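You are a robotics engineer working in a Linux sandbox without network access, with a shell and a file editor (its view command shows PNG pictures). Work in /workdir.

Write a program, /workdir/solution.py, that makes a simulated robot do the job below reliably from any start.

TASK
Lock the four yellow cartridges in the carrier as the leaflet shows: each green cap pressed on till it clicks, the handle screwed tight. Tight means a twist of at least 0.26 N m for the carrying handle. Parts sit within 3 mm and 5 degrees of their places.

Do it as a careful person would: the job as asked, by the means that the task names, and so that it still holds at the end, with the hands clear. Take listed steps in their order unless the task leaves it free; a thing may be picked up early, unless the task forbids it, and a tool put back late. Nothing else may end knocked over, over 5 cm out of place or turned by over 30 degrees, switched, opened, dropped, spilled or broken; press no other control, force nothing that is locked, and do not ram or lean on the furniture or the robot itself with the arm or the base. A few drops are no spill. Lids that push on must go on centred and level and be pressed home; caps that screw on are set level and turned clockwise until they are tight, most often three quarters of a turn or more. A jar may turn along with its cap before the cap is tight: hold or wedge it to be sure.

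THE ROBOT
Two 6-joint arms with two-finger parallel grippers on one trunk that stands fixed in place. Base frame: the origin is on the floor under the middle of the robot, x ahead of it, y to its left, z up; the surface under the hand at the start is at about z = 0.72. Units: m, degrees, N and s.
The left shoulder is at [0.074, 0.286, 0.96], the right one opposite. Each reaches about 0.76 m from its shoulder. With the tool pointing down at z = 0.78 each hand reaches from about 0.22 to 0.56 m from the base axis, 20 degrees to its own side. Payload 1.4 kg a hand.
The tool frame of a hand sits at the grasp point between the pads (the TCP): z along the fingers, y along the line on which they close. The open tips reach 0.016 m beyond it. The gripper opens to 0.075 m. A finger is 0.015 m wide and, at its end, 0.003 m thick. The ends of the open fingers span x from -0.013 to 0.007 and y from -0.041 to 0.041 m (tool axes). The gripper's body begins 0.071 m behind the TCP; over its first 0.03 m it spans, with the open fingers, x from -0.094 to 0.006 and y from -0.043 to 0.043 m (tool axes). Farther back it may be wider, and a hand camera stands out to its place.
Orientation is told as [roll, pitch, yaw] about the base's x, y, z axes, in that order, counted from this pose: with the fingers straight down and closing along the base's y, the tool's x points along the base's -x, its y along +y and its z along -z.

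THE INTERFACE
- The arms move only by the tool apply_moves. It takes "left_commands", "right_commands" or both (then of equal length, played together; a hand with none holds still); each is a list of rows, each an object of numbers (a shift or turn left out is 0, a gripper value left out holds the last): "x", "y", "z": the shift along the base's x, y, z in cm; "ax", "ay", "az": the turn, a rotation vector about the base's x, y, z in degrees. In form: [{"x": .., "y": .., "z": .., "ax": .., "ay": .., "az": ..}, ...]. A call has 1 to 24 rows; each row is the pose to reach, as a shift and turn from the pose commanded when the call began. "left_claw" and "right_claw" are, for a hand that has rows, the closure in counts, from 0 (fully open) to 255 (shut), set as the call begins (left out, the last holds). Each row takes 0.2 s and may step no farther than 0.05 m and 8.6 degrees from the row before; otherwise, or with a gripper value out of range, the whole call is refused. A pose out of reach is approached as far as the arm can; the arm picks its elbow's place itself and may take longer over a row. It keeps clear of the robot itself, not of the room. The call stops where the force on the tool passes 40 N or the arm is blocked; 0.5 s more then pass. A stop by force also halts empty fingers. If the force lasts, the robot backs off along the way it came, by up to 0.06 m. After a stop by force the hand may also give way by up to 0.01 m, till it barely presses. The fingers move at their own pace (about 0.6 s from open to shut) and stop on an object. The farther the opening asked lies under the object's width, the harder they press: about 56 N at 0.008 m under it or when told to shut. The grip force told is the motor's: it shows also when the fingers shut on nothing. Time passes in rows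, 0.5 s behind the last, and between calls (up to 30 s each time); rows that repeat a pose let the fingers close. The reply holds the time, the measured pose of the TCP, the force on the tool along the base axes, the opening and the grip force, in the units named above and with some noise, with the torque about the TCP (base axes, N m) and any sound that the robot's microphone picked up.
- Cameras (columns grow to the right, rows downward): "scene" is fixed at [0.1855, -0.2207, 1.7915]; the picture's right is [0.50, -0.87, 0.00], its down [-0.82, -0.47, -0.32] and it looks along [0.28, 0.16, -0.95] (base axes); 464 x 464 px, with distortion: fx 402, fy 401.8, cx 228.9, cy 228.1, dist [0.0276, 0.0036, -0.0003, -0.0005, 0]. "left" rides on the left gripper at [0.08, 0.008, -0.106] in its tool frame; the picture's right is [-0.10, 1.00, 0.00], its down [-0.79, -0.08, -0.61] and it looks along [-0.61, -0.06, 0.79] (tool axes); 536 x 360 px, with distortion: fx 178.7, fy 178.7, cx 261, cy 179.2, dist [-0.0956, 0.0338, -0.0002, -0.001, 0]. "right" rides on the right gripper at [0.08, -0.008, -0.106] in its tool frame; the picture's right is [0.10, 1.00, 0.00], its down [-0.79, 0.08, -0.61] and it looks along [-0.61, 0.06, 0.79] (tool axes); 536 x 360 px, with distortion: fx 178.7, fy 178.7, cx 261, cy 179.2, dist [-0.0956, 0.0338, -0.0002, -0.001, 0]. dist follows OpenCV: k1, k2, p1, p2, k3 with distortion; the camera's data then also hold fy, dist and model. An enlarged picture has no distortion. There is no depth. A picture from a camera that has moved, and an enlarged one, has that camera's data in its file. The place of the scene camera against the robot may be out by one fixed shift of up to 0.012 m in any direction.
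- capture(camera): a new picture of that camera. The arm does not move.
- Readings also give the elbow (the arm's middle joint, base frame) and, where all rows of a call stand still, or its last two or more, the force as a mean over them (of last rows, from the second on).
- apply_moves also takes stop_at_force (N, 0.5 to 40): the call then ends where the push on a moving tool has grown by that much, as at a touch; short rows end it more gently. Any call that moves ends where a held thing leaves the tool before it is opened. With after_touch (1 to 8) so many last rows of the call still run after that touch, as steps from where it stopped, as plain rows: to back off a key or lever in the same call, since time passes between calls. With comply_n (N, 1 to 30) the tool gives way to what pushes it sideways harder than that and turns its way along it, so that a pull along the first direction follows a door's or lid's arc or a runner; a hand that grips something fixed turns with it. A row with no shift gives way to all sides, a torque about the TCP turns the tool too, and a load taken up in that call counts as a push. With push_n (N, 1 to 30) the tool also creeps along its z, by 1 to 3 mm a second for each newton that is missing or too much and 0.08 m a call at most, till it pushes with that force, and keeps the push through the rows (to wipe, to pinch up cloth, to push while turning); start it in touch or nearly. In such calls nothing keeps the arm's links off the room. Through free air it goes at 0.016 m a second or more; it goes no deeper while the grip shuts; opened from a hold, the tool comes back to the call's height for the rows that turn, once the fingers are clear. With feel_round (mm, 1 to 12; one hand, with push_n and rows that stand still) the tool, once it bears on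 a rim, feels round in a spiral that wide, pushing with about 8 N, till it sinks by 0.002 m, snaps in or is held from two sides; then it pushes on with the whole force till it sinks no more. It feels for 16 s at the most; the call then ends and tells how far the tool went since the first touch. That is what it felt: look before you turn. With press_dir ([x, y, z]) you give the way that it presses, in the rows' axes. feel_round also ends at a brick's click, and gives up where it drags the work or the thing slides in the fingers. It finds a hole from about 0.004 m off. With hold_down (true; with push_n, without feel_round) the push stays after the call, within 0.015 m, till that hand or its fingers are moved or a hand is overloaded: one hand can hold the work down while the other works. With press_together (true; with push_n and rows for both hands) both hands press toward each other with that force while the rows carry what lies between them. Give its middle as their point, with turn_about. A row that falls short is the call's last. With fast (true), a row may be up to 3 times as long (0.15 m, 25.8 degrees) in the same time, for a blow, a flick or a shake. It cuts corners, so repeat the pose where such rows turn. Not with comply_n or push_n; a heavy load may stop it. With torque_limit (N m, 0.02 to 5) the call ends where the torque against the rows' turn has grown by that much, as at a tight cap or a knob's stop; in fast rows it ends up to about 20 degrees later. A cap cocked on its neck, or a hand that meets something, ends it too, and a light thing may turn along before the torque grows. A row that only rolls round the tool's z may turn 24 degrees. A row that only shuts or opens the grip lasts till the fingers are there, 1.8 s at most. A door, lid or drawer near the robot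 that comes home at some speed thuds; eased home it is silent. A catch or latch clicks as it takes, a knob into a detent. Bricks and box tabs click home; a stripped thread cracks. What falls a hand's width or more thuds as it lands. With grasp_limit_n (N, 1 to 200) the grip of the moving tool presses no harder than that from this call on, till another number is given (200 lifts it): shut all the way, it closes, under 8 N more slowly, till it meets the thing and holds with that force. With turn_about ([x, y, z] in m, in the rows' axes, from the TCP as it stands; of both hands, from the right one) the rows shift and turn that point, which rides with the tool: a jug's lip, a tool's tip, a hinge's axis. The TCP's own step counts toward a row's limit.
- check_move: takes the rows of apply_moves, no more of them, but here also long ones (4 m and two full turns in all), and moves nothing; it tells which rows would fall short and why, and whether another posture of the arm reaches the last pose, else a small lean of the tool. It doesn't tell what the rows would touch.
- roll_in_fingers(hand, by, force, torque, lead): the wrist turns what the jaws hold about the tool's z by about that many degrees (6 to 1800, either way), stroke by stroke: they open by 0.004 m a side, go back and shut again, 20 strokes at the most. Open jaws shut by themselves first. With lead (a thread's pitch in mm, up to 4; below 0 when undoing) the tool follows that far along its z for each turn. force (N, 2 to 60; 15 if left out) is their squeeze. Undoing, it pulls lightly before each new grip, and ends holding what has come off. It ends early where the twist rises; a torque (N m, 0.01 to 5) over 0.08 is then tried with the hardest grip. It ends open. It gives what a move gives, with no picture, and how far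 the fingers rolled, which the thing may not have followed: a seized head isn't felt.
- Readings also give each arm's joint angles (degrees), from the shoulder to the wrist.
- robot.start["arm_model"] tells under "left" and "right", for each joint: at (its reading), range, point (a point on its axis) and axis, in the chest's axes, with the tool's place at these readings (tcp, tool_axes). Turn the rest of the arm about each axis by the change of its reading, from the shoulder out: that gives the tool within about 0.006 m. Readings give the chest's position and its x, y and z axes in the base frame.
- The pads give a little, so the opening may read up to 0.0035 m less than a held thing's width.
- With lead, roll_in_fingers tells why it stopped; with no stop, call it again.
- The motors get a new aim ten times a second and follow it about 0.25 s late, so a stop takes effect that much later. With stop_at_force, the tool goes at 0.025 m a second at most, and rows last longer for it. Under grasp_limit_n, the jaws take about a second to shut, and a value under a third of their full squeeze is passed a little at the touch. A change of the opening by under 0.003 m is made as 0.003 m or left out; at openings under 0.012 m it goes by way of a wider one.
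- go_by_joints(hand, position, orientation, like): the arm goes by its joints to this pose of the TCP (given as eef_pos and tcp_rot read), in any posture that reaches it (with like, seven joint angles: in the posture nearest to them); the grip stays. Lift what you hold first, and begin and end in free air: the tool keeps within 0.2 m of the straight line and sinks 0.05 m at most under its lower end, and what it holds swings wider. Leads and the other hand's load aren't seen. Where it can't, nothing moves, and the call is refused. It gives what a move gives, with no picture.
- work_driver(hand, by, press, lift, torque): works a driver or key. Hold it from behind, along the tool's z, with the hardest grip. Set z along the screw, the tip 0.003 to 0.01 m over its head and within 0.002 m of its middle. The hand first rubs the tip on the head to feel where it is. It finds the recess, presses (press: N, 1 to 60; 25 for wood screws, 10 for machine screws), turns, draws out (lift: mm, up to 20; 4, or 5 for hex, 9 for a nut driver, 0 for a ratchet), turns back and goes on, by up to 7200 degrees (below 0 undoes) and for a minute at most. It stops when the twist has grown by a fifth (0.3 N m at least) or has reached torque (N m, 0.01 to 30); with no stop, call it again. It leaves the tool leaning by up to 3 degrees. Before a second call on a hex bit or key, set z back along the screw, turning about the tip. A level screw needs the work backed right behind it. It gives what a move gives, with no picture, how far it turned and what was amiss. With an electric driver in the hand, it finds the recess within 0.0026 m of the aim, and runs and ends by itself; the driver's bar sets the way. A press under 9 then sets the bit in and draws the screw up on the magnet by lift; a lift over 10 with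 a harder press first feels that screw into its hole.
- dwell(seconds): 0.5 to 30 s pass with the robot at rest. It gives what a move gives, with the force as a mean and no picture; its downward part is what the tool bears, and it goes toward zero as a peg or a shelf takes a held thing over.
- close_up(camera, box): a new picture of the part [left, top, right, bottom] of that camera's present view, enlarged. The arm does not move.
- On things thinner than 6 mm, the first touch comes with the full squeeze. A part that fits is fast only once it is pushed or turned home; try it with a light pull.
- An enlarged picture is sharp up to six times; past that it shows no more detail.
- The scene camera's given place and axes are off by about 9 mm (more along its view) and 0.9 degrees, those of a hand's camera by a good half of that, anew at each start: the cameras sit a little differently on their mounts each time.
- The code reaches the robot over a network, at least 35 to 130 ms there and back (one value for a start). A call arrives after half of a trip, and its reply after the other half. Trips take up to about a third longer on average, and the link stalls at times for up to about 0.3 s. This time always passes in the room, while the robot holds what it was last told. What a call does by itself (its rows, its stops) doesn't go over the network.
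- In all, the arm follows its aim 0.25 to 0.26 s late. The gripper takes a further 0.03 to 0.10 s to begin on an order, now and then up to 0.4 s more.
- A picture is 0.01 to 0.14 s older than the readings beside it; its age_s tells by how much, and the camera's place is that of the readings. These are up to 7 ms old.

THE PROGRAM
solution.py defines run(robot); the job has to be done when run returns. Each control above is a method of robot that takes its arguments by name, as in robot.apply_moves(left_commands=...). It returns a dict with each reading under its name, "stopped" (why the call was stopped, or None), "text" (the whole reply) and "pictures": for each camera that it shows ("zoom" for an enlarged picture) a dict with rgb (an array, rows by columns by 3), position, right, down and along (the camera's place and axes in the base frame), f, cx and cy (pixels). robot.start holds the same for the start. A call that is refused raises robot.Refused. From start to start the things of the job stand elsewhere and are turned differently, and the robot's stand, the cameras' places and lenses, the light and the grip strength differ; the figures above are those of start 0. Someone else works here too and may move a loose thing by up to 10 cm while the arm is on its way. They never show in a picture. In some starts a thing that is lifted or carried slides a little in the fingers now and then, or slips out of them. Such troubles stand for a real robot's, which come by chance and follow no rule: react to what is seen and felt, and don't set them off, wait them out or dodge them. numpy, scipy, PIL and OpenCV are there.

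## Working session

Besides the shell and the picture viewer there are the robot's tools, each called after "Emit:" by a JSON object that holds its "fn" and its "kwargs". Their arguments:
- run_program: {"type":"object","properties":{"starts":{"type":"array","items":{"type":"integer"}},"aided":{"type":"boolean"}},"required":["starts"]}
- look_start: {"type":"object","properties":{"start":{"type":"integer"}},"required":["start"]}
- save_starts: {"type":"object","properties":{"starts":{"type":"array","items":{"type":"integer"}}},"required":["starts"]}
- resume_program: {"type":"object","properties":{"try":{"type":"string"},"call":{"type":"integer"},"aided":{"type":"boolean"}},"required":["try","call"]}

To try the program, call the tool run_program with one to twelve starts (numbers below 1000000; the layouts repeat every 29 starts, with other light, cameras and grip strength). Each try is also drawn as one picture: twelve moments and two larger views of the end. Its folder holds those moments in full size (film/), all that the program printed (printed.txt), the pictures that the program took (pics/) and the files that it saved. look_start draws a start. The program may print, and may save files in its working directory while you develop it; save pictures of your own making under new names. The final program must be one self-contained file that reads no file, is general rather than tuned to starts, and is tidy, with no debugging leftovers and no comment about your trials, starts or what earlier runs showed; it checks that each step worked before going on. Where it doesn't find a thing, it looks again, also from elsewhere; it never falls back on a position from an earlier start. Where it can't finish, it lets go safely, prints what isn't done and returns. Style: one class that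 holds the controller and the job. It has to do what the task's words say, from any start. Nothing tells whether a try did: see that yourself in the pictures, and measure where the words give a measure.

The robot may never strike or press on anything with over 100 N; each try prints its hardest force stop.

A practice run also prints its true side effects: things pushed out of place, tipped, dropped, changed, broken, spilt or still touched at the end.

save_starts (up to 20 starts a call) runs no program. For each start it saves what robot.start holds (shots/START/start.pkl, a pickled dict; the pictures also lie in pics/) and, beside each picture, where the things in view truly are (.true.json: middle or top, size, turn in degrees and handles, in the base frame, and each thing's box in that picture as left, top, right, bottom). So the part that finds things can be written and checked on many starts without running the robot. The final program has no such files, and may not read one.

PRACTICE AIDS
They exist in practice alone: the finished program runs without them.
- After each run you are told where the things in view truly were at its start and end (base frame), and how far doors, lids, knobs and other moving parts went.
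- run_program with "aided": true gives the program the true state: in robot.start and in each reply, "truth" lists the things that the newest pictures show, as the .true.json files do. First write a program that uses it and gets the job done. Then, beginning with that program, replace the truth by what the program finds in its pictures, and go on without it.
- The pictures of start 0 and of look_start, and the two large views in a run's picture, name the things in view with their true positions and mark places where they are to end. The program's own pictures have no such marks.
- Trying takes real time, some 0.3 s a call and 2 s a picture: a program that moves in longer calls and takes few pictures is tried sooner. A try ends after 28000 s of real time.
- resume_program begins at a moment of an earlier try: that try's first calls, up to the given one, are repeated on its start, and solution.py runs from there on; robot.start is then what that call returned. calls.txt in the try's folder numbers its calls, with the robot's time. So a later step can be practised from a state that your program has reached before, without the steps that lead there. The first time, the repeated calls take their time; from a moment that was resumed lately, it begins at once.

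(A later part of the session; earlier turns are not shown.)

```bash
cd /workdir/my; cat src/40_core.py src/50_find.py
```

```text
# ---------------------------------------------------------------- the job

class CarrierJob:
    """The controller of both arms and the job that it does.

    A thing has a kind and a pose on its support: the room, a hand or the carrier. It is either among the known
    things or among the lost ones. A step that fails raises a RuntimeError; the job then looks again and goes on.
    """

    def __init__(self, robot):
        self.robot, self.random = robot, np.random.default_rng(0)
        self.arms = []
        for i, (name, side) in enumerate(SIDES.items()):
            shoulder = shift(*robot.start["chest position"]) @ shift(0.06, 0.3 * side)
            self.arms.append(Record(name=name, side=side, slots=slice(30 * i, 30 * i + 30), shoulder=shoulder,
                                    errors=ERROR_MEAN.copy(), load=(6, UP, 0), aim=None, lag=0, held=None,
                                    width=0, origin=None, white=np.ones(3), mounts=[], view=None))
        self.covariance = np.diag(np.tile(ERROR_SPREAD, 2) ** 2)
        self.things, self.lost, self.failed = [], [], []
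        for kind in [CARRIER] + [CARTRIDGE] * 4 + [YOKE] + [CAP] * 4 + [HANDLE]:
            count = len(self.covariance)
            self.covariance = np.pad(self.covariance, (0, 6))
            self.lost.append(Record(slots=slice(count, count + 6), kind=kind, pose=EYE, on=None,
                                    seat=None, match=None, shown=0, told=False, votes=0, zone=[]))
        self.carrier, self.board, self.daring = self.lost[0], None, 0
        self.clicked, self.screwed, self.tight = False, 0, False
        self.body = [block(300, 440, 805, 860, at=shift(-0.135)), block(300, 440, 0, 805, at=shift(-0.17)),
                     drum(50, 860, 1800, shift(-0.1)), *(drum(50, -100, 20, arm.shoulder) for arm in self.arms)]
        self.furniture = [block(400, 700, 0, 950, at=shift(0.6))]
        self.read(robot.start)
        for arm in self.arms:
            arm.aim = arm.reading

    # ------------------------------------------------------------ where arms and things truly are

    def read(self, reply):
        """Take the readings of a reply."""
        self.reply = reply
        self.clicked |= any(sound in (reply.get("heard") or "") for sound in ("snap", "click"))
        for arm in self.arms:
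            axes = Rotation.from_euler("xyz", reply[arm.name + "_tcp_rot"], degrees=True).as_matrix()
            self.track(arm, frame(reply[arm.name + "_eef_pos"], axes) @ pointing(0, 0))
            arm.opening = reply[arm.name + "_width"]

    def track(self, arm, reading):
        joints = joints_for(inv(arm.shoulder) @ reading)
        if arm.aim is not None:
            self.fade_wander(arm, np.abs(joints - arm.joints) @ JOINT_LEVERS)
        arm.reading, arm.joints = reading, joints

    def fade_wander(self, arm, travel):
        kept, slots = np.exp(-travel / 0.2), np.arange(arm.slots.start, arm.slots.stop)[WANDER]
        arm.errors[WANDER] *= kept
        self.covariance[slots] *= kept
        self.covariance[:, slots] *= kept
        self.covariance[slots, slots] += (1 - kept ** 2) * ERROR_SPREAD[WANDER] ** 2

    def true_joints(self, arm):
        sag = arm.errors[SOFTNESS] * weight_torques(arm.joints, LINK_MASSES + [arm.load])
        return arm.joints + arm.errors[OFFSETS] + sag

    def true_links(self, arm, joints):
        links = arm.shoulder @ twist(arm.errors[SHOULDER]) @ link_poses(joints)
        links[..., 6, :, :] = links[..., 6, :, :] @ twist(arm.errors[WANDER])
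        return links

    def tool(self, arm):
        return self.true_links(arm, self.true_joints(arm))[6]

    def solve(self, arm, tool):
        """True joint angles for true poses of the tool."""
        return joints_for(inv(arm.shoulder @ twist(arm.errors[SHOULDER])) @ tool @ inv(twist(arm.errors[WANDER])))

    def tool_with_slopes(self, arm, joints, load, mount=None):
        """True pose of the tool, or of the camera on its mount, and how it changes with the unknowns."""
        errors = arm.errors + np.vstack([np.zeros(30), 1e-6 * np.eye(30)])
        joints = joints + errors[:, OFFSETS] + errors[:, SOFTNESS] * weight_torques(joints, LINK_MASSES + [load])
        poses = arm.shoulder @ twist(errors[:, SHOULDER]) @ link_poses(joints)[:, 6] @ twist(errors[:, WANDER])
        if mount is not None:
            poses = poses @ mount @ twist(errors[:, MOUNT])
        slopes = np.zeros((6, len(self.covariance)))
        slopes[:, arm.slots] = untwist(inv(poses[0]) @ poses[1:]).T / 1e-6
        return poses[0], slopes

    def pose_with_slopes(self, thing):
        """True pose of a thing, which may ride on an arm or on the carrier, and its slopes."""
        if thing.on is None:
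            under, slopes = EYE, np.zeros((6, len(self.covariance)))
        elif thing.on in self.arms:
            under, slopes = self.tool_with_slopes(thing.on, thing.on.joints, thing.on.load)
        else:
            under, slopes = self.pose_with_slopes(thing.on)
        slopes = adjoint(inv(thing.pose)) @ slopes
        slopes[:, thing.slots] += np.eye(6)
        return under @ thing.pose, slopes

    def pose(self, thing):
        if thing.on in self.arms:
            return self.tool(thing.on) @ thing.pose
        return thing.pose if thing.on is None else self.pose(thing.on) @ thing.pose

    def middle(self, thing):
        return apply(self.pose(thing), thing.kind.middle)[0]

    def believe(self, thing, on, pose, turns, shifts, pivot=None):
        """Start afresh with a thing's pose on its support, with spreads (degrees, mm) along the support's axes."""
        thing.on, thing.pose = on, pose
        self.covariance[thing.slots] = self.covariance[:, thing.slots] = 0
        self.doubt(thing, turns, shifts, pivot)

    def doubt(self, thing, turns, shifts, pivot=None):
        pivot = apply(thing.pose, thing.kind.middle)[0] if pivot is None else pivot
        spread = adjoint(inv(thing.pose) @ frame(pivot)) * np.r_[np.multiply(turns, DEG), np.multiply(shifts, MM)]
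        self.covariance[thing.slots, thing.slots] += spread @ spread.T

    def correct(self, step):
        for arm in self.arms:
            arm.errors = arm.errors + step[arm.slots]
        for thing in self.things:
            thing.pose = thing.pose @ twist(step[thing.slots])

    # ------------------------------------------------------------ looking

    def balls(self, arm, joints=None, opening=None):
        """Middles and radii of the balls that cover an arm."""
        links = self.true_links(arm, self.true_joints(arm) if joints is None else joints)
        lumps = arm_lumps(arm.side, arm.opening if opening is None else opening)
        middles = np.concatenate([apply(links[..., link, :, :], balls[:, :3]) for link, balls in lumps], -2)
        return middles, np.concatenate([balls[:, 3] for _, balls in lumps])

    def other(self, arm):
        return self.arms[arm is self.arms[0]]

    def camera(self, view):
        return self.tool_with_slopes(view.arm, view.joints, view.load, view.mount)

    def picture(self, arm, box=None):
        """A new view of a hand camera, whole or enlarged."""
        if box is None:
            shot = self.robot.capture(camera=arm.name)["pictures"][arm.name]
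        else:
            shot = self.robot.close_up(camera=arm.name, box=[int(edge) for edge in box])["pictures"]["zoom"]
        axes = Rotation.from_matrix(np.c_[shot["right"], shot["down"], shot["along"]])
        camera = frame(shot["position"], axes.as_matrix())
        arm.mounts += [untwist(inv(arm.reading) @ camera)] if box is None else []
        mount, joints = twist(np.median(arm.mounts, 0)), arm.joints
        self.track(arm, camera @ inv(mount))  # the arm may have crept on since its last move
        arm.lag = arm.lag + joints - arm.joints
        image = cv2.GaussianBlur(np.asarray(shot["rgb"] / arm.white, np.float32), (0, 0), 0.8)
        other = self.other(arm)
        links = self.true_links(other, self.true_joints(other))
        view = Record(arm=arm, joints=arm.joints, load=arm.load, image=image, like=likeness(image), mount=mount,
                      focal=np.array([shot["f"], shot.get("fy") or shot["f"]]),
                      centre=np.array([shot["cx"], shot["cy"]]),
                      distortion=np.zeros(5) if shot.get("dist") is None else shot["dist"],
                      hand=[wrap(balls) for _, balls in arm_lumps(arm.side, arm.opening)[-4:]],
                      beside=[wrap(balls, links[link]) for link, balls in arm_lumps(other.side, other.opening)]
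                      + [PLATFORM])
        arm.view = view if box is None else arm.view
        return view

    def balance_white(self, view):
        """Take the camera's colour cast from the grey fingers."""
        mask = np.zeros(view.image.shape[:2], np.uint8)
        for corners, _ in self.robot_in(view, EYE)[2:4]:
            cv2.fillConvexPoly(mask, cv2.convexHull(project(view, corners).astype(np.int32)), 1)
        grey = view.image[cv2.erode(mask, np.ones((25, 25))) > 0] + 0.1
        view.arm.white = view.arm.white * np.median(grey / grey.mean(1, keepdims=True), 0)

    def robot_in(self, view, camera):
        """The hulls of the robot that may hide things in a view, in the camera's frame."""
        mount = view.mount @ twist(view.arm.errors[MOUNT])
        return [(apply(inv(eye), corners), planes @ eye)
                for eye, hulls in ((mount, view.hand), (camera, view.beside)) for corners, planes in hulls]

    def sightings(self, view, things):
        """For each of the things in a view: its pose seen from the camera, the slopes of that, its edges."""
        camera, camera_slopes = self.camera(view)
        scene = [(inv(camera) @ self.pose(thing), thing.kind) for thing in self.things]
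        hulls, found = self.robot_in(view, camera), []
        for thing in things:
            pose, slopes = self.pose_with_slopes(thing)
            pose = inv(camera) @ pose
            edges = visible_edges(view, pose, thing.kind, scene, hulls)
            if len(edges.points) >= 8:
                found.append(Record(thing=thing, pose=pose, edges=edges, edge_slopes=edge_slopes(view, pose, edges),
                                    slopes=slopes - adjoint(inv(pose)) @ camera_slopes))
        return found

    def measure(self, view, sighting, stage):
        """Seek the edges of a sighting, from stage to stage in a narrower band."""
        edges, outward = sighting.edges, sighting.edge_slopes[:, :6] @ sighting.slopes
        spread = np.sqrt(((outward @ self.covariance) * outward).sum(1).mean())
        sighting.finest = 2.5 + 0.6 * MM * np.median(norm(sighting.edge_slopes[:, 3:6], axis=1))
        sighting.reach = max(sighting.finest, min(3 * spread + 1, 45) * 0.55 ** stage)
        if stage == 0 and sighting.reach > 8:
            sighting.offsets = edges.normals @ slide_edges(view, edges, sighting.thing.kind.colour, sighting.reach)
            sighting.strength = np.full(len(edges.points), 0.5)
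        else:
            sighting.offsets, sighting.strength = seek_edges(view, edges, sighting.reach)
        sighting.misses = sighting.offsets

    def absorb(self, view, things):
        """Iterated Kalman update from a view. Leaves in each thing the share of its outline that matched."""
        count = len(self.covariance)
        moved, last = np.zeros(count), False
        for thing in things:
            thing.match = None
        for stage in range(9):
            sightings = self.sightings(view, things)
            for seen in sightings:
                self.measure(view, seen, stage)
                if last:
                    hits = (seen.strength > 0.25) & (np.abs(seen.offsets) < 0.55 * seen.finest)
                    outer = ~seen.edges.inner * np.where(seen.edges.paint == STEEL, 0.3, 1)
                    seen.thing.match = hits @ outer / outer.sum() if outer.sum() > 6 else None
                    seen.thing.shown = outer.sum()
            if last:
                sightings = [seen for seen in sightings if (seen.thing.match or 0) > FAIR_MATCH]
            footings = [self.footing(seen.thing) for seen in sightings if self.may_tip(seen.thing)]
            for softness in (1, 0.6, 0.45):
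                information, pull = np.zeros((count, count)), np.zeros(count)
                for gap, slopes in footings:
                    information += np.outer(slopes, slopes) / (3 * MM) ** 2
                    pull -= slopes * gap / (3 * MM) ** 2
                for seen in sightings:
                    weights = seen.strength / (1 + (seen.misses / (softness * seen.reach)) ** 2) ** 2
                    weights = weights * np.where(seen.edges.paint == STEEL, 0.3, 1) * (3 / seen.reach) ** 2
                    square, line = edge_information(seen.pose, seen.edge_slopes, seen.offsets, weights)
                    information += seen.slopes.T @ square @ seen.slopes
                    pull += seen.slopes.T @ line
                gain = np.linalg.solve(np.eye(count) + self.covariance @ information, self.covariance)
                step = gain @ (pull + information @ moved) - moved
                for seen in sightings:
                    seen.misses = seen.offsets - seen.edge_slopes[:, :6] @ seen.slopes @ step
            self.correct(step)
            moved += step
            if last:
                break
            last = stage == 7 or all(seen.reach <= seen.finest for seen in sightings)
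        self.covariance = (gain + gain.T) / 2

    # ------------------------------------------------------------ finding things

    def inside_board(self, places):
        """How far places (x, y) lie within the rim of the board."""
        if self.board is None:
            return np.ones(np.shape(places)[:-1])
        return (BOARD_HALF - np.abs((places - self.board[:2, 3]) @ self.board[:2, :2])).min(-1)

    def floor(self, places):
        return np.where(self.inside_board(places) > 0, BOARD_TOP, TABLE_TOP)

    def floors(self, place):
        """The heights at which a thing may rest at about this place, the likelier first."""
        top = self.floor(place)
        return [top, TABLE_TOP + BOARD_TOP - top] if abs(self.inside_board(place)) < RIM else [top]

    def at_rim(self, thing):
        return thing.on is None and abs(self.inside_board(self.middle(thing)[:2])) < RIM

    def may_tip(self, thing):
        return thing.kind in SMALL and self.at_rim(thing) and not stands(thing.pose)

    def footing(self, thing):
        """Least gap between a thing and the table or board, and how it changes with the unknowns."""
        skin = apply(inv(self.board) @ thing.pose @ twist(np.vstack([np.zeros(6), 1e-5 * np.eye(6)])), thing.kind.skin)
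        gaps = np.min([block_distance(box, apply(inv(box.at), skin)) for box in SURROUNDINGS[:2]], (0, 2))
        slopes = np.zeros(len(self.covariance))
        slopes[thing.slots] = (gaps[1:] - gaps[0]) / 1e-5
        return gaps[0], slopes

    def uncovered(self, view, things):
        """Mask of the pixels in which neither the robot nor one of these things shows."""
        camera = self.camera(view)[0]
        mask = np.ones(view.image.shape[:2], np.uint8)
        shapes = [corners for corners, _ in self.robot_in(view, camera)]
        shapes += [apply(inv(camera) @ self.pose(thing), block_skin(box))
                   for thing in things for box in thing.kind.blocks]
        for corners in shapes:
            corners = corners[corners[:, 2] > 0.25 * norm(corners, axis=1)]
            if len(corners) > 2:
                cv2.fillConvexPoly(mask, cv2.convexHull(project(view, corners).astype(np.int32)), 0)
        return cv2.erode(mask, np.ones((3, 3))).astype(np.float32)

    def overhead(self, views, masks, colour, height):
        """Map of the table: how well the views agree on a colour at a height over it."""
        points = np.dstack([TABLE_CELLS, self.floor(TABLE_CELLS) + height])
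        total, weight = 0, 0.4
        for view, mask in zip(views, masks):
            camera = self.camera(view)[0]
            pixels = project(view, apply(inv(camera), points))
            seen = sample(mask, pixels, cv2.BORDER_CONSTANT) * ramp(norm(points - camera[:3, 3], axis=2), 0.95, 0.55)
            total, weight = total + seen * sample(np.ascontiguousarray(view.like[..., colour]), pixels), weight + seen
        return (total / weight).astype(np.float32)

    def guesses(self, kind, rest, views, known=()):
        """Places where a part may rest in this way, likeliest first: each a score and the poses that fit there."""
        masks = [self.uncovered(view, known) for view in views]
        if kind is CARTRIDGE:  # its steel top may hide all of its yellow
            masks = [mask * (1 - 0.8 * view.like[..., STEEL]) for mask, view in zip(masks, views)]
        height = apply(rest, kind.middle)[0, 2]
        levels = {0: 1} if height < 0.06 else {-0.13: -0.3, -0.07: 0.4, 0: 0.4, 0.06: 0.4, 0.13: -0.3}
        evidence = sum(weight * self.overhead(views, masks, kind.colour, height + h) for h, weight in levels.items())
        poses, filters = zip(*footprints(kind, rest))
        scores = np.array([cv2.filter2D(evidence, -1, kernel, borderType=cv2.BORDER_CONSTANT) for kernel in filters])
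        if self.board is not None:  # neither beyond the table nor in the leaflet's pictures
            x, y = np.moveaxis((TABLE_CELLS - self.board[:2, 3]) @ self.board[:2, :2], -1, 0)
            scores *= (np.abs(y) < 0.52) & (x > -0.25) & (x < np.where(y > 0.01, 0.35, 0.21))
        for _ in range(6):
            best = np.unravel_index(scores.argmax(), scores.shape)
            if scores[best] < 0.2:
                break
            near = norm(TABLE_CELLS - TABLE_CELLS[best[1:]], axis=2) < np.ptp(kind.skin, axis=0).min() / 2 + 0.01
            places, rivals, chosen = TABLE_CELLS[near], scores[:, near], []
            for i in np.argsort(-rivals.max(1)):
                if rivals[i].max() > 0.8 * scores[best] and all(pose[:3, 2] @ poses[i][:3, 2] < 0.5 for pose in chosen):
                    chosen.append(shift(*places[rivals[i].argmax()]) @ poses[i])
            yield scores[best], [shift(z=top) @ pose for pose in chosen[:3]
                                 for top in self.floors(pose[:2, 3])[:1 + (kind is CAP)]]
            scores[:, near] = 0

    def rest(self, thing, pose, spread):
        """Believe that a thing rests at about this pose. At the board's rim its height and tilt are open."""
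        if thing.kind is YOKE:  # so that it goes on with the least turn
            pose = spun_like(YOKE, pose, self.board)
        thing.on, thing.pose = None, pose
        tilt = 0.15 if stands(pose) else 15 if self.at_rim(thing) else 2 if thing.kind in SMALL else 0.5
        unsure = self.may_tip(thing) if thing.kind in SMALL else self.at_rim(thing) or thing.kind is YOKE
        height = 10 if unsure else 0.4
        self.believe(thing, None, pose, (tilt, tilt, 6), (spread, spread, height))

    def snapshot(self):
        return (self.covariance.copy(), [arm.errors.copy() for arm in self.arms],
                [(thing, thing.on, thing.pose, thing.match, thing.shown) for thing in self.things])

    def restore(self, snapshot):
        self.covariance = snapshot[0].copy()
        for arm, errors in zip(self.arms, snapshot[1]):
            arm.errors = errors.copy()
        for thing, *state in snapshot[2]:
            thing.on, thing.pose, thing.match, thing.shown = state

    def by_showing(self, thing, views):
        """The views that show a thing, those that show most of it first."""
        shown = [sum(len(seen.edges.points) for seen in self.sightings(view, [thing])) for view in views]
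        return [views[i] for i in np.argsort(shown)[::-1] if shown[i]]

    def painted(self, thing, view):
        """The share of a thing's patch in a view that has its paints, and the area of that patch in pixels."""
        camera = self.camera(view)[0]
        pose = inv(camera) @ self.pose(thing)
        skin = apply(pose, thing.kind.skin)
        skin = skin[:, :2] / np.maximum(skin[:, 2:], 0.03)
        low, high = skin.min(0) - 0.01, skin.max(0) + 0.01
        rays = np.c_[np.array(list(product(*np.linspace(low, high, 70).T))), np.ones(4900)]
        depth, paint = cast([(pose, thing.kind)], rays)
        others = [(inv(camera) @ self.pose(other), other.kind) for other in self.things if other is not thing]
        pixels = project(view, rays)[None]
        like = np.choose(paint, [sample(np.ascontiguousarray(view.like[..., i]), pixels)[0] for i in range(6)])
        like = np.maximum(like, 0.5 * (paint == STEEL))  # steel may mirror any colour
        seen = sample(self.uncovered(view, []), pixels, cv2.BORDER_CONSTANT)[0] * (depth < cast(others, rays)[0])
        return (like @ seen + 0.5) / (seen.sum() + 1), seen.sum() * np.prod((high - low) * view.focal) / 4900

    def likeliest(self, thing, view):
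        """Of all the ways in which a small thing can rest near its place, those whose outlines suit a view best."""
        kind, place, to_camera = thing.kind, self.middle(thing)[:2], inv(self.camera(view)[0])
        like = cv2.GaussianBlur(view.like[..., kind.colour], (0, 0), 1)
        clear = self.uncovered(view, [other for other in self.things if other is not thing])
        steps, ranked = shift(*np.array(list(product(np.arange(-12, 13) * 2 * MM, repeat=2))).T), []
        props = [(TABLE_TOP, rest) for rest in PROPS if kind is HANDLE and self.at_rim(thing)]
        for height, rest in chain(product(self.floors(place), kind.rests), props):
            trials = []
            for pose in shift(*place, height) @ turnings(kind, rest, 2):
                edges = visible_edges(view, to_camera @ pose, kind, [(to_camera @ pose, kind)], [])
                if (outer := ~edges.inner).any():
                    pixels = project(view, apply(to_camera @ steps @ pose, edges.points[outer]))
                    band = edges.normals[outer] * max(2, 2 * MM * view.focal[0] / norm((to_camera @ pose)[:3, 3]))
                    contrast = sample(like, pixels - band) - sample(like, pixels + band)
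                    scores = (sample(clear, pixels, cv2.BORDER_CONSTANT) * (contrast - 0.2)).sum(1)
                    trials.append((scores.max(), steps[scores.argmax()] @ pose))
            ranked += [pose for _, pose in sorted(trials, key=lambda trial: -trial[0])[:2]]
        return ranked

    def best_fit(self, thing, poses, views, spread):
        """Fit a resting thing from each of some rival poses. Gives the best fit: its match and the beliefs after it."""
        before, trials = self.snapshot(), []
        for pose in poses:
            self.rest(thing, pose, spread)
            matches = []
            for view in self.by_showing(thing, views)[:4]:
                self.absorb(view, [thing])
                matches += [thing.match] if thing.match is not None else []
            fill = sum((share - 0.4) * area for share, area in (self.painted(thing, view) for view in views))
            match = sum(matches) / (len(matches) + (0.4 if thing.kind in SMALL else 0.1))
            trials.append(Record(match=match * (fill > 0), fill=fill, after=self.snapshot()))
            self.restore(before)
        self.note("rivals", thing, poses, trials)
        least = max(FAIR_MATCH, 0.75 * max(trial.match for trial in trials))
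        return max(trials, key=lambda trial: (trial.match > least, trial.fill * (5 + trial.match)))

    def find(self, thing, views, spread=8):
        """Search the views for a lost thing, among what isn't one of the known things."""
        known, fits = list(self.things), []
        self.things.append(thing)
        for _, poses in chain.from_iterable(self.guesses(thing.kind, rest, views, known) for rest in thing.kind.rests):
            if thing.kind is HANDLE:
                self.rest(thing, poses[0], spread)
                poses += [pose for view in self.by_showing(thing, views)[:1] for pose in self.likeliest(thing, view)]
            fits.append(self.best_fit(thing, poses, views, spread))
            if fits[-1].match > (0.6 if thing.kind is HANDLE else FAIR_MATCH):  # shadows can look much like the handle
                break
        best = max(fits, key=lambda fit: fit.match, default=None)
        if best and best.match > FAIR_MATCH:
            self.restore(best.after)
            self.lost.remove(thing)
        else:
            self.things.remove(thing)
        return thing in self.things

    def find_all(self, views):
        failed = set()
        for thing in list(self.lost):
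            if thing.kind.name not in failed and not self.find(thing, views):
                failed.add(thing.kind.name)

    def find_carrier(self, views):
        """Find the carrier in the single view that shows it best, as the arms are not yet known well."""
        best = [max([score for score, _ in self.guesses(CARRIER, EYE, [view])], default=0) for view in views]
        for i in np.argsort(best)[::-1]:
            if self.find(self.carrier, [views[i]], 25):
                for view in self.by_showing(self.carrier, views[:i] + views[i + 1:]):
                    self.absorb(view, [self.carrier])
                return True
        return False

    def lose(self, thing):
        """Give up a thing's pose, and keep clear of where it may be now."""
        if thing in self.lost:
            return
        height = np.ptp(thing.kind.skin[:, 2]) / MM
        thing.zone = [drum(100 + np.abs(thing.kind.skin[:, :2]).max() / MM, 0, height,
                           shift(*self.middle(thing)[:2], BOARD_TOP))]
        thing.on = thing.seat = thing.match = None
        thing.told, thing.votes = False, 0
        self.things.remove(thing)
        self.lost.append(thing)

    def refit(self, views):
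        """Go through the views once more with all known things, giving less weight to the first fits."""
        self.covariance[:60, :60] += np.diag(np.tile(0.2 * ERROR_SPREAD, 2) ** 2)
        for thing in self.things:
            self.doubt(thing, (0, 0, 1), (3, 3, 0))
        for view in views:
            self.fade_wander(view.arm, 1)
            self.absorb(view, self.things)

    def note(self, *what):
        pass
```

```bash
cd /workdir; cat > solution.py <<'E'
import numpy as np
def show(r):
    print('t',r.get('time'),r['left_eef_pos'],r['left_tcp_rot'],r['left_width'],r['left_ft_force'],r.get('stopped'),r.get('heard'))
    for t in r.get('truth') or []:
        if 'artr' in str(t.get('name')): print('   ',{k:v for k,v in t.items() if k not in('box',)})
def run(robot):
    show(robot.start)
    for i in range(6):
        r=robot.capture(camera='scene')
        r2=robot.dwell(seconds=0.7)
        robot.capture(camera='left')
        for t in r.get('truth') or []:
            if 'artr' in str(t.get('name')): print('   ',{k:v for k,v in t.items() if k not in('box',)})
        print(r2['time'])
E
grep -n "CARTRIDGE" my/src/20_parts.py | head; sed -n 1,200p my/src/20_parts.py | grep -n -A22 "^CARTRIDGE ="
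```

```text
68:CARTRIDGE = part(
137:holds(CARTRIDGE, 85, 1, [(65, grasp_at(height, tilt, 0), abs(height - 142) / 60 + min(abs(tilt - 25) / 70, 1) ** 2)
166:seats(CARTRIDGE, POCKETS, 7.4, 40, 26, 18.5, 1.2, 1, 5, push=20, cant=5)
183:LEAFLET = (CARTRIDGE, YOKE, CAP, HANDLE)  # the order of the steps
68:CARTRIDGE = part(
69-    "cartridge", YELLOW, 81, 0.39,
70-    [lathe([(0, 0), (33, 0), (33, 3), (32.55, 3), (32.55, 158.6), (33.2, 158.6), (33.2, 163), (29, 165), (24, 173),
71-            (16, 178), (19.5, 180), (16.5, 182), (5.5, 182), (5.5, 184), (2, 184), (2, 191), (0, 191)],
72-           [STEEL] * 3 + [YELLOW] + [STEEL] * 12)],
73-    [drum(33, 0, 166), drum(21, 166, 182), drum(4, 182, 191)], [EYE, lying(33, 90, 85)])
74-# Points on the rings round the valve.
75-VALVE = np.vstack([(turn(Z, np.arange(24) * 15 * DEG)[:, :3, 0] * radius + height * UP) * MM
76-                   for radius, height in ((22, 174.5), (19, 181), (15, 182), (11, 182), (7, 182), (3, 184))])
77-YOKE = part(
78-    "yoke plate", BLUE, 6, 0.12,
79-    [plate(75, 14, 4, 24.4), lathe([(14.9, 4), (14.9, 26), (4.5, 26), (4.5, 0)], BLUE)],
80-    [block(75, 75, 0, 4, 13), drum(15, 4, 26)], [shift(z=10 * MM)])
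81-CAP = part(
82-    "cap", GREEN, 8.4, 0.005,
83-    [lathe([(0, 0), (12.5, 0), (12.5, 1), (11.1, 16.75), (0, 16.75)], GREEN, smooth=(2,))],
84-    [drum(12.4, 0, 17)], [EYE, lying(17, 180, 0), lying(11.8, 95, 8)])
85-# Rings of points on the open end of a cap: five within its mouth, the others on its rim.
86-MOUTH = turn(Z, np.arange(24) * 15 * DEG)[:, :3, 0] * np.r_[3:8, 9:13:0.5][:, None, None] * MM
87-HANDLE = part(
88-    "handle", BLACK, 25, 0.04,
89-    [lathe([(0, 0), (15.75, 0), (15.75, 14.4), (10.85, 14.4), (10.85, 36), (0, 36)], BLACK),
90-     lathe([(0, -28.85), (7.2, -28.85), (8.8, -27.2), (8.8, 27.2), (7.2, 28.85), (0, 28.85)], BLACK, BAR)],
```

Emit:
{"fn": "resume_program", "kwargs": {"try": "053_start368", "call": 228, "aided": true}}

```text
start 368: the program ran to its end; ended at 377 s after 18 calls; force stops 0; side effects: none; picture: runs/055_start368/film.png
truly, at the start (base frame, m): yellow gas cartridge middle [0.373, 0.176, 0.83], turned -172.0 degrees; yellow gas cartridge middle [0.395, 0.439, 0.83], turned 176.0 degrees; yellow gas cartridge middle [0.409, 0.261, 0.768], turned 74.0 degrees; yellow gas cartridge middle [0.273, 0.32, 0.769], turned 129.0 degrees; yoke plate middle [0.384, -0.315, 0.76], turned -90.0 degrees; carrying handle middle [0.484, 0.05, 0.748], turned -9.0 degrees; green stem cap middle [0.187, -0.018, 0.744], turned 112.0 degrees; green stem cap middle [0.367, -0.141, 0.744], turned 38.0 degrees; green stem cap middle [0.215, 0.115, 0.744], turned 59.0 degrees; green stem cap middle [0.283, -0.124, 0.744], turned 155.0 degrees; carrier base middle [0.355, 0.02, 0.843], turned -90.0 degrees; cartridge board middle [0.335, 0.02, 0.733], turned -90.0 degrees
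truly, at the end (base frame, m): yellow gas cartridge middle [0.395, -0.019, 0.838], turned 164.0 degrees; yellow gas cartridge middle [0.395, 0.06, 0.838], turned 57.0 degrees; yellow gas cartridge middle [0.453, 0.417, 0.83], turned -4.0 degrees; yellow gas cartridge middle [0.273, 0.32, 0.769], turned 129.0 degrees; yoke plate middle [0.384, -0.315, 0.76], turned -90.0 degrees; carrying handle middle [0.422, -0.172, 0.748], turned -120.0 degrees; green stem cap middle [0.255, -0.202, 0.744], turned 123.0 degrees; green stem cap middle [0.367, -0.141, 0.744], turned 38.0 degrees; green stem cap middle [0.215, 0.115, 0.744], turned 59.0 degrees; green stem cap middle [0.283, -0.124, 0.744], turned 155.0 degrees; carrier leaflet middle [0.641, -0.249, 0.853], turned -91.0 degrees
me': 'yellow gas cartridge', 'centre': [0.395, -0.019, 0.838], 'size': [0.066, 0.066, 0.191], 'yaw': 164.0, 'tilt': 0, 'foot_top_z': [0.743, 0.934]}
    {'name': 'yellow gas cartridge', 'centre': [0.395, 0.06, 0.838], 'size': [0.066, 0.066, 0.191], 'yaw': 57.0, 'tilt': 0, 'foot_top_z': [0.743, 0.934]}
    {'name': 'yellow gas cartridge', 'centre': [0.453, 0.417, 0.83], 'size': [0.066, 0.066, 0.191], 'yaw': -4.0, 'tilt': 0, 'foot_top_z': [0.735, 0.926]}
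    {'name': 'yellow gas cartridge', 'centre': [0.273, 0.32, 0.769], 'size': [0.066, 0.066, 0.191], 'yaw': 129.0, 'tilt': 90, 'foot_top_z': [0.724, 0.813]}
372.4
    {'name': 'yellow gas cartridge', 'centre': [0.395, -0.019, 0.838], 'size': [0.066, 0.066, 0.191], 'yaw': 164.0, 'tilt': 0, 'foot_top_z': [0.743, 0.934]}
    {'name': 'yellow gas cartridge', 'centre': [0.395, 0.06, 0.838], 'size': [0.066, 0.066, 0.191], 'yaw': 57.0, 'tilt': 0, 'foot_top_z': [0.743, 0.934]}
    {'name': 'yellow gas cartridge', 'centre': [0.453, 0.417, 0.83], 'size': [0.066, 0.066, 0.191], 'yaw': -4.0, 'tilt': 0, 'foot_top_z': [0.735, 0.926]}
    {'name': 'yellow gas cartridge', 'centre': [0.273, 0.32, 0.769], 'size': [0.066, 0.066, 0.191], 'yaw': 129.0, 'tilt': 90, 'foot_top_z': [0.724, 0.813]}
373.9
    {'name': 'yellow gas cartridge', 'centre': [0.395, -0.019, 0.838], 'size': [0.066, 0.066, 0.191], 'yaw': 164.0, 'tilt': 0, 'foot_top_z': [0.743, 0.934]}
    {'name': 'yellow gas cartridge', 'centre': [0.395, 0.06, 0.838], 'size': [0.066, 0.066, 0.191], 'yaw': 57.0, 'tilt': 0, 'foot_top_z': [0.743, 0.934]}
    {'name': 'yellow gas cartridge', 'centre': [0.453, 0.417, 0.83], 'size': [0.066, 0.066, 0.191], 'yaw': -4.0, 'tilt': 0, 'foot_top_z': [0.735, 0.926]}
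    {'name': 'yellow gas cartridge', 'centre': [0.273, 0.32, 0.769], 'size': [0.066, 0.066, 0.191], 'yaw': 129.0, 'tilt': 90, 'foot_top_z': [0.724, 0.813]}
375.4
    {'name': 'yellow gas cartridge', 'centre': [0.395, -0.019, 0.838], 'size': [0.066, 0.066, 0.191], 'yaw': 164.0, 'tilt': 0, 'foot_top_z': [0.743, 0.934]}
    {'name': 'yellow gas cartridge', 'centre': [0.395, 0.06, 0.838], 'size': [0.066, 0.066, 0.191], 'yaw': 57.0, 'tilt': 0, 'foot_top_z': [0.743, 0.934]}
    {'name': 'yellow gas cartridge', 'centre': [0.453, 0.417, 0.83], 'size': [0.066, 0.066, 0.191], 'yaw': -4.0, 'tilt': 0, 'foot_top_z': [0.735, 0.926]}
    {'name': 'yellow gas cartridge', 'centre': [0.273, 0.32, 0.769], 'size': [0.066, 0.066, 0.191], 'yaw': 129.0, 'tilt': 90, 'foot_top_z': [0.724, 0.813]}
376.9
```

```bash
cd /workdir; cat > solution.py <<'E'
import numpy as np
def run(robot):
    r=robot.start
    print('t',r.get('time'),r['left_eef_pos'],r['left_tcp_rot'],r['left_width'],r['left_ft_force'],r['left_joint angles'],r.get('stopped'))
    r=robot.capture(camera='scene')
    for t in r.get('truth') or []:
        if 'gas' in str(t.get('name')) and t['centre'][0]>0.3 and t['centre'][1]>0.2: print('   ',{k:v for k,v in t.items() if k in('centre','tilt','foot_top_z')})
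E
```

```text
(no output)
```

Emit:
{"fn": "resume_program", "kwargs": {"try": "053_start368", "call": 237, "aided": true}}

```text
start 368: the program ran to its end; ended at 385 s after 1 calls; force stops 0; side effects: none; picture: runs/056_start368/film.png
truly, at the start (base frame, m): yellow gas cartridge middle [0.373, 0.176, 0.83], turned -172.0 degrees; yellow gas cartridge middle [0.395, 0.439, 0.83], turned 176.0 degrees; yellow gas cartridge middle [0.409, 0.261, 0.768], turned 74.0 degrees; yellow gas cartridge middle [0.273, 0.32, 0.769], turned 129.0 degrees; yoke plate middle [0.384, -0.315, 0.76], turned -90.0 degrees; carrying handle middle [0.484, 0.05, 0.748], turned -9.0 degrees; green stem cap middle [0.187, -0.018, 0.744], turned 112.0 degrees; green stem cap middle [0.367, -0.141, 0.744], turned 38.0 degrees; green stem cap middle [0.215, 0.115, 0.744], turned 59.0 degrees; green stem cap middle [0.283, -0.124, 0.744], turned 155.0 degrees; carrier base middle [0.355, 0.02, 0.843], turned -90.0 degrees; cartridge board middle [0.335, 0.02, 0.733], turned -90.0 degrees
truly, at the end (base frame, m): yellow gas cartridge middle [0.395, -0.019, 0.838], turned 164.0 degrees; yellow gas cartridge middle [0.395, 0.06, 0.838], turned 57.0 degrees; yellow gas cartridge middle [0.453, 0.417, 0.83], turned -4.0 degrees; yellow gas cartridge middle [0.273, 0.32, 0.769], turned 129.0 degrees; yoke plate middle [0.384, -0.315, 0.76], turned -90.0 degrees; carrying handle middle [0.422, -0.172, 0.748], turned -120.0 degrees; green stem cap middle [0.255, -0.202, 0.744], turned 123.0 degrees; green stem cap middle [0.367, -0.141, 0.744], turned 38.0 degrees; green stem cap middle [0.215, 0.115, 0.744], turned 59.0 degrees; green stem cap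 middle [0.283, -0.124, 0.744], turned 155.0 degrees; carrier base middle [0.355, 0.02, 0.843], turned -90.0 degrees; carrier leaflet middle [0.641, -0.249, 0.853], turned -91.0 degrees
t 385.2 [0.44, 0.4126, 0.9221] [0.8, -29.8, 57.7] 0.075 [-4.8, 0.6, -2.3] [-11.6, 16.1, 0.0, 100.6, 42.2, 111.6, 42.2] None
    {'centre': [0.453, 0.417, 0.83], 'tilt': 0, 'foot_top_z': [0.735, 0.926]}
```

Emit:
{"fn": "resume_program", "kwargs": {"try": "053_start368", "call": 240, "aided": true}}

```text
start 368: the program ran to its end; ended at 387 s after 1 calls; force stops 0; side effects: ca can is still touched; picture: runs/057_start368/film.png
truly, at the start (base frame, m): yellow gas cartridge middle [0.373, 0.176, 0.83], turned -172.0 degrees; yellow gas cartridge middle [0.395, 0.439, 0.83], turned 176.0 degrees; yellow gas cartridge middle [0.409, 0.261, 0.768], turned 74.0 degrees; yellow gas cartridge middle [0.273, 0.32, 0.769], turned 129.0 degrees; yoke plate middle [0.384, -0.315, 0.76], turned -90.0 degrees; carrying handle middle [0.484, 0.05, 0.748], turned -9.0 degrees; green stem cap middle [0.187, -0.018, 0.744], turned 112.0 degrees; green stem cap middle [0.367, -0.141, 0.744], turned 38.0 degrees; green stem cap middle [0.215, 0.115, 0.744], turned 59.0 degrees; green stem cap middle [0.283, -0.124, 0.744], turned 155.0 degrees; carrier base middle [0.355, 0.02, 0.843], turned -90.0 degrees; cartridge board middle [0.335, 0.02, 0.733], turned -90.0 degrees
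truly, at the end (base frame, m): yellow gas cartridge middle [0.395, -0.019, 0.838], turned 164.0 degrees; yellow gas cartridge middle [0.395, 0.06, 0.838], turned 57.0 degrees; yellow gas cartridge middle [0.481, 0.4, 0.834], turned 50.0 degrees; yellow gas cartridge middle [0.273, 0.32, 0.769], turned 129.0 degrees; yoke plate middle [0.384, -0.315, 0.76], turned -90.0 degrees; carrying handle middle [0.422, -0.172, 0.748], turned -120.0 degrees; green stem cap middle [0.255, -0.202, 0.744], turned 123.0 degrees; green stem cap middle [0.367, -0.141, 0.744], turned 38.0 degrees; green stem cap middle [0.215, 0.115, 0.744], turned 59.0 degrees; green stem cap middle [0.283, -0.124, 0.744], turned 155.0 degrees; carrier leaflet middle [0.641, -0.249, 0.853], turned -91.0 degrees
t 387.3 [0.4796, 0.4381, 0.9116] [-7.0, -35.5, 63.1] 0.075 [-0.4, -0.9, 5.3] [-14.1, 19.4, 0.0, 101.4, 29.1, 110.8, 41.1] None
    {'centre': [0.481, 0.4, 0.834], 'tilt': 7, 'foot_top_z': [0.734, 0.933]}
```

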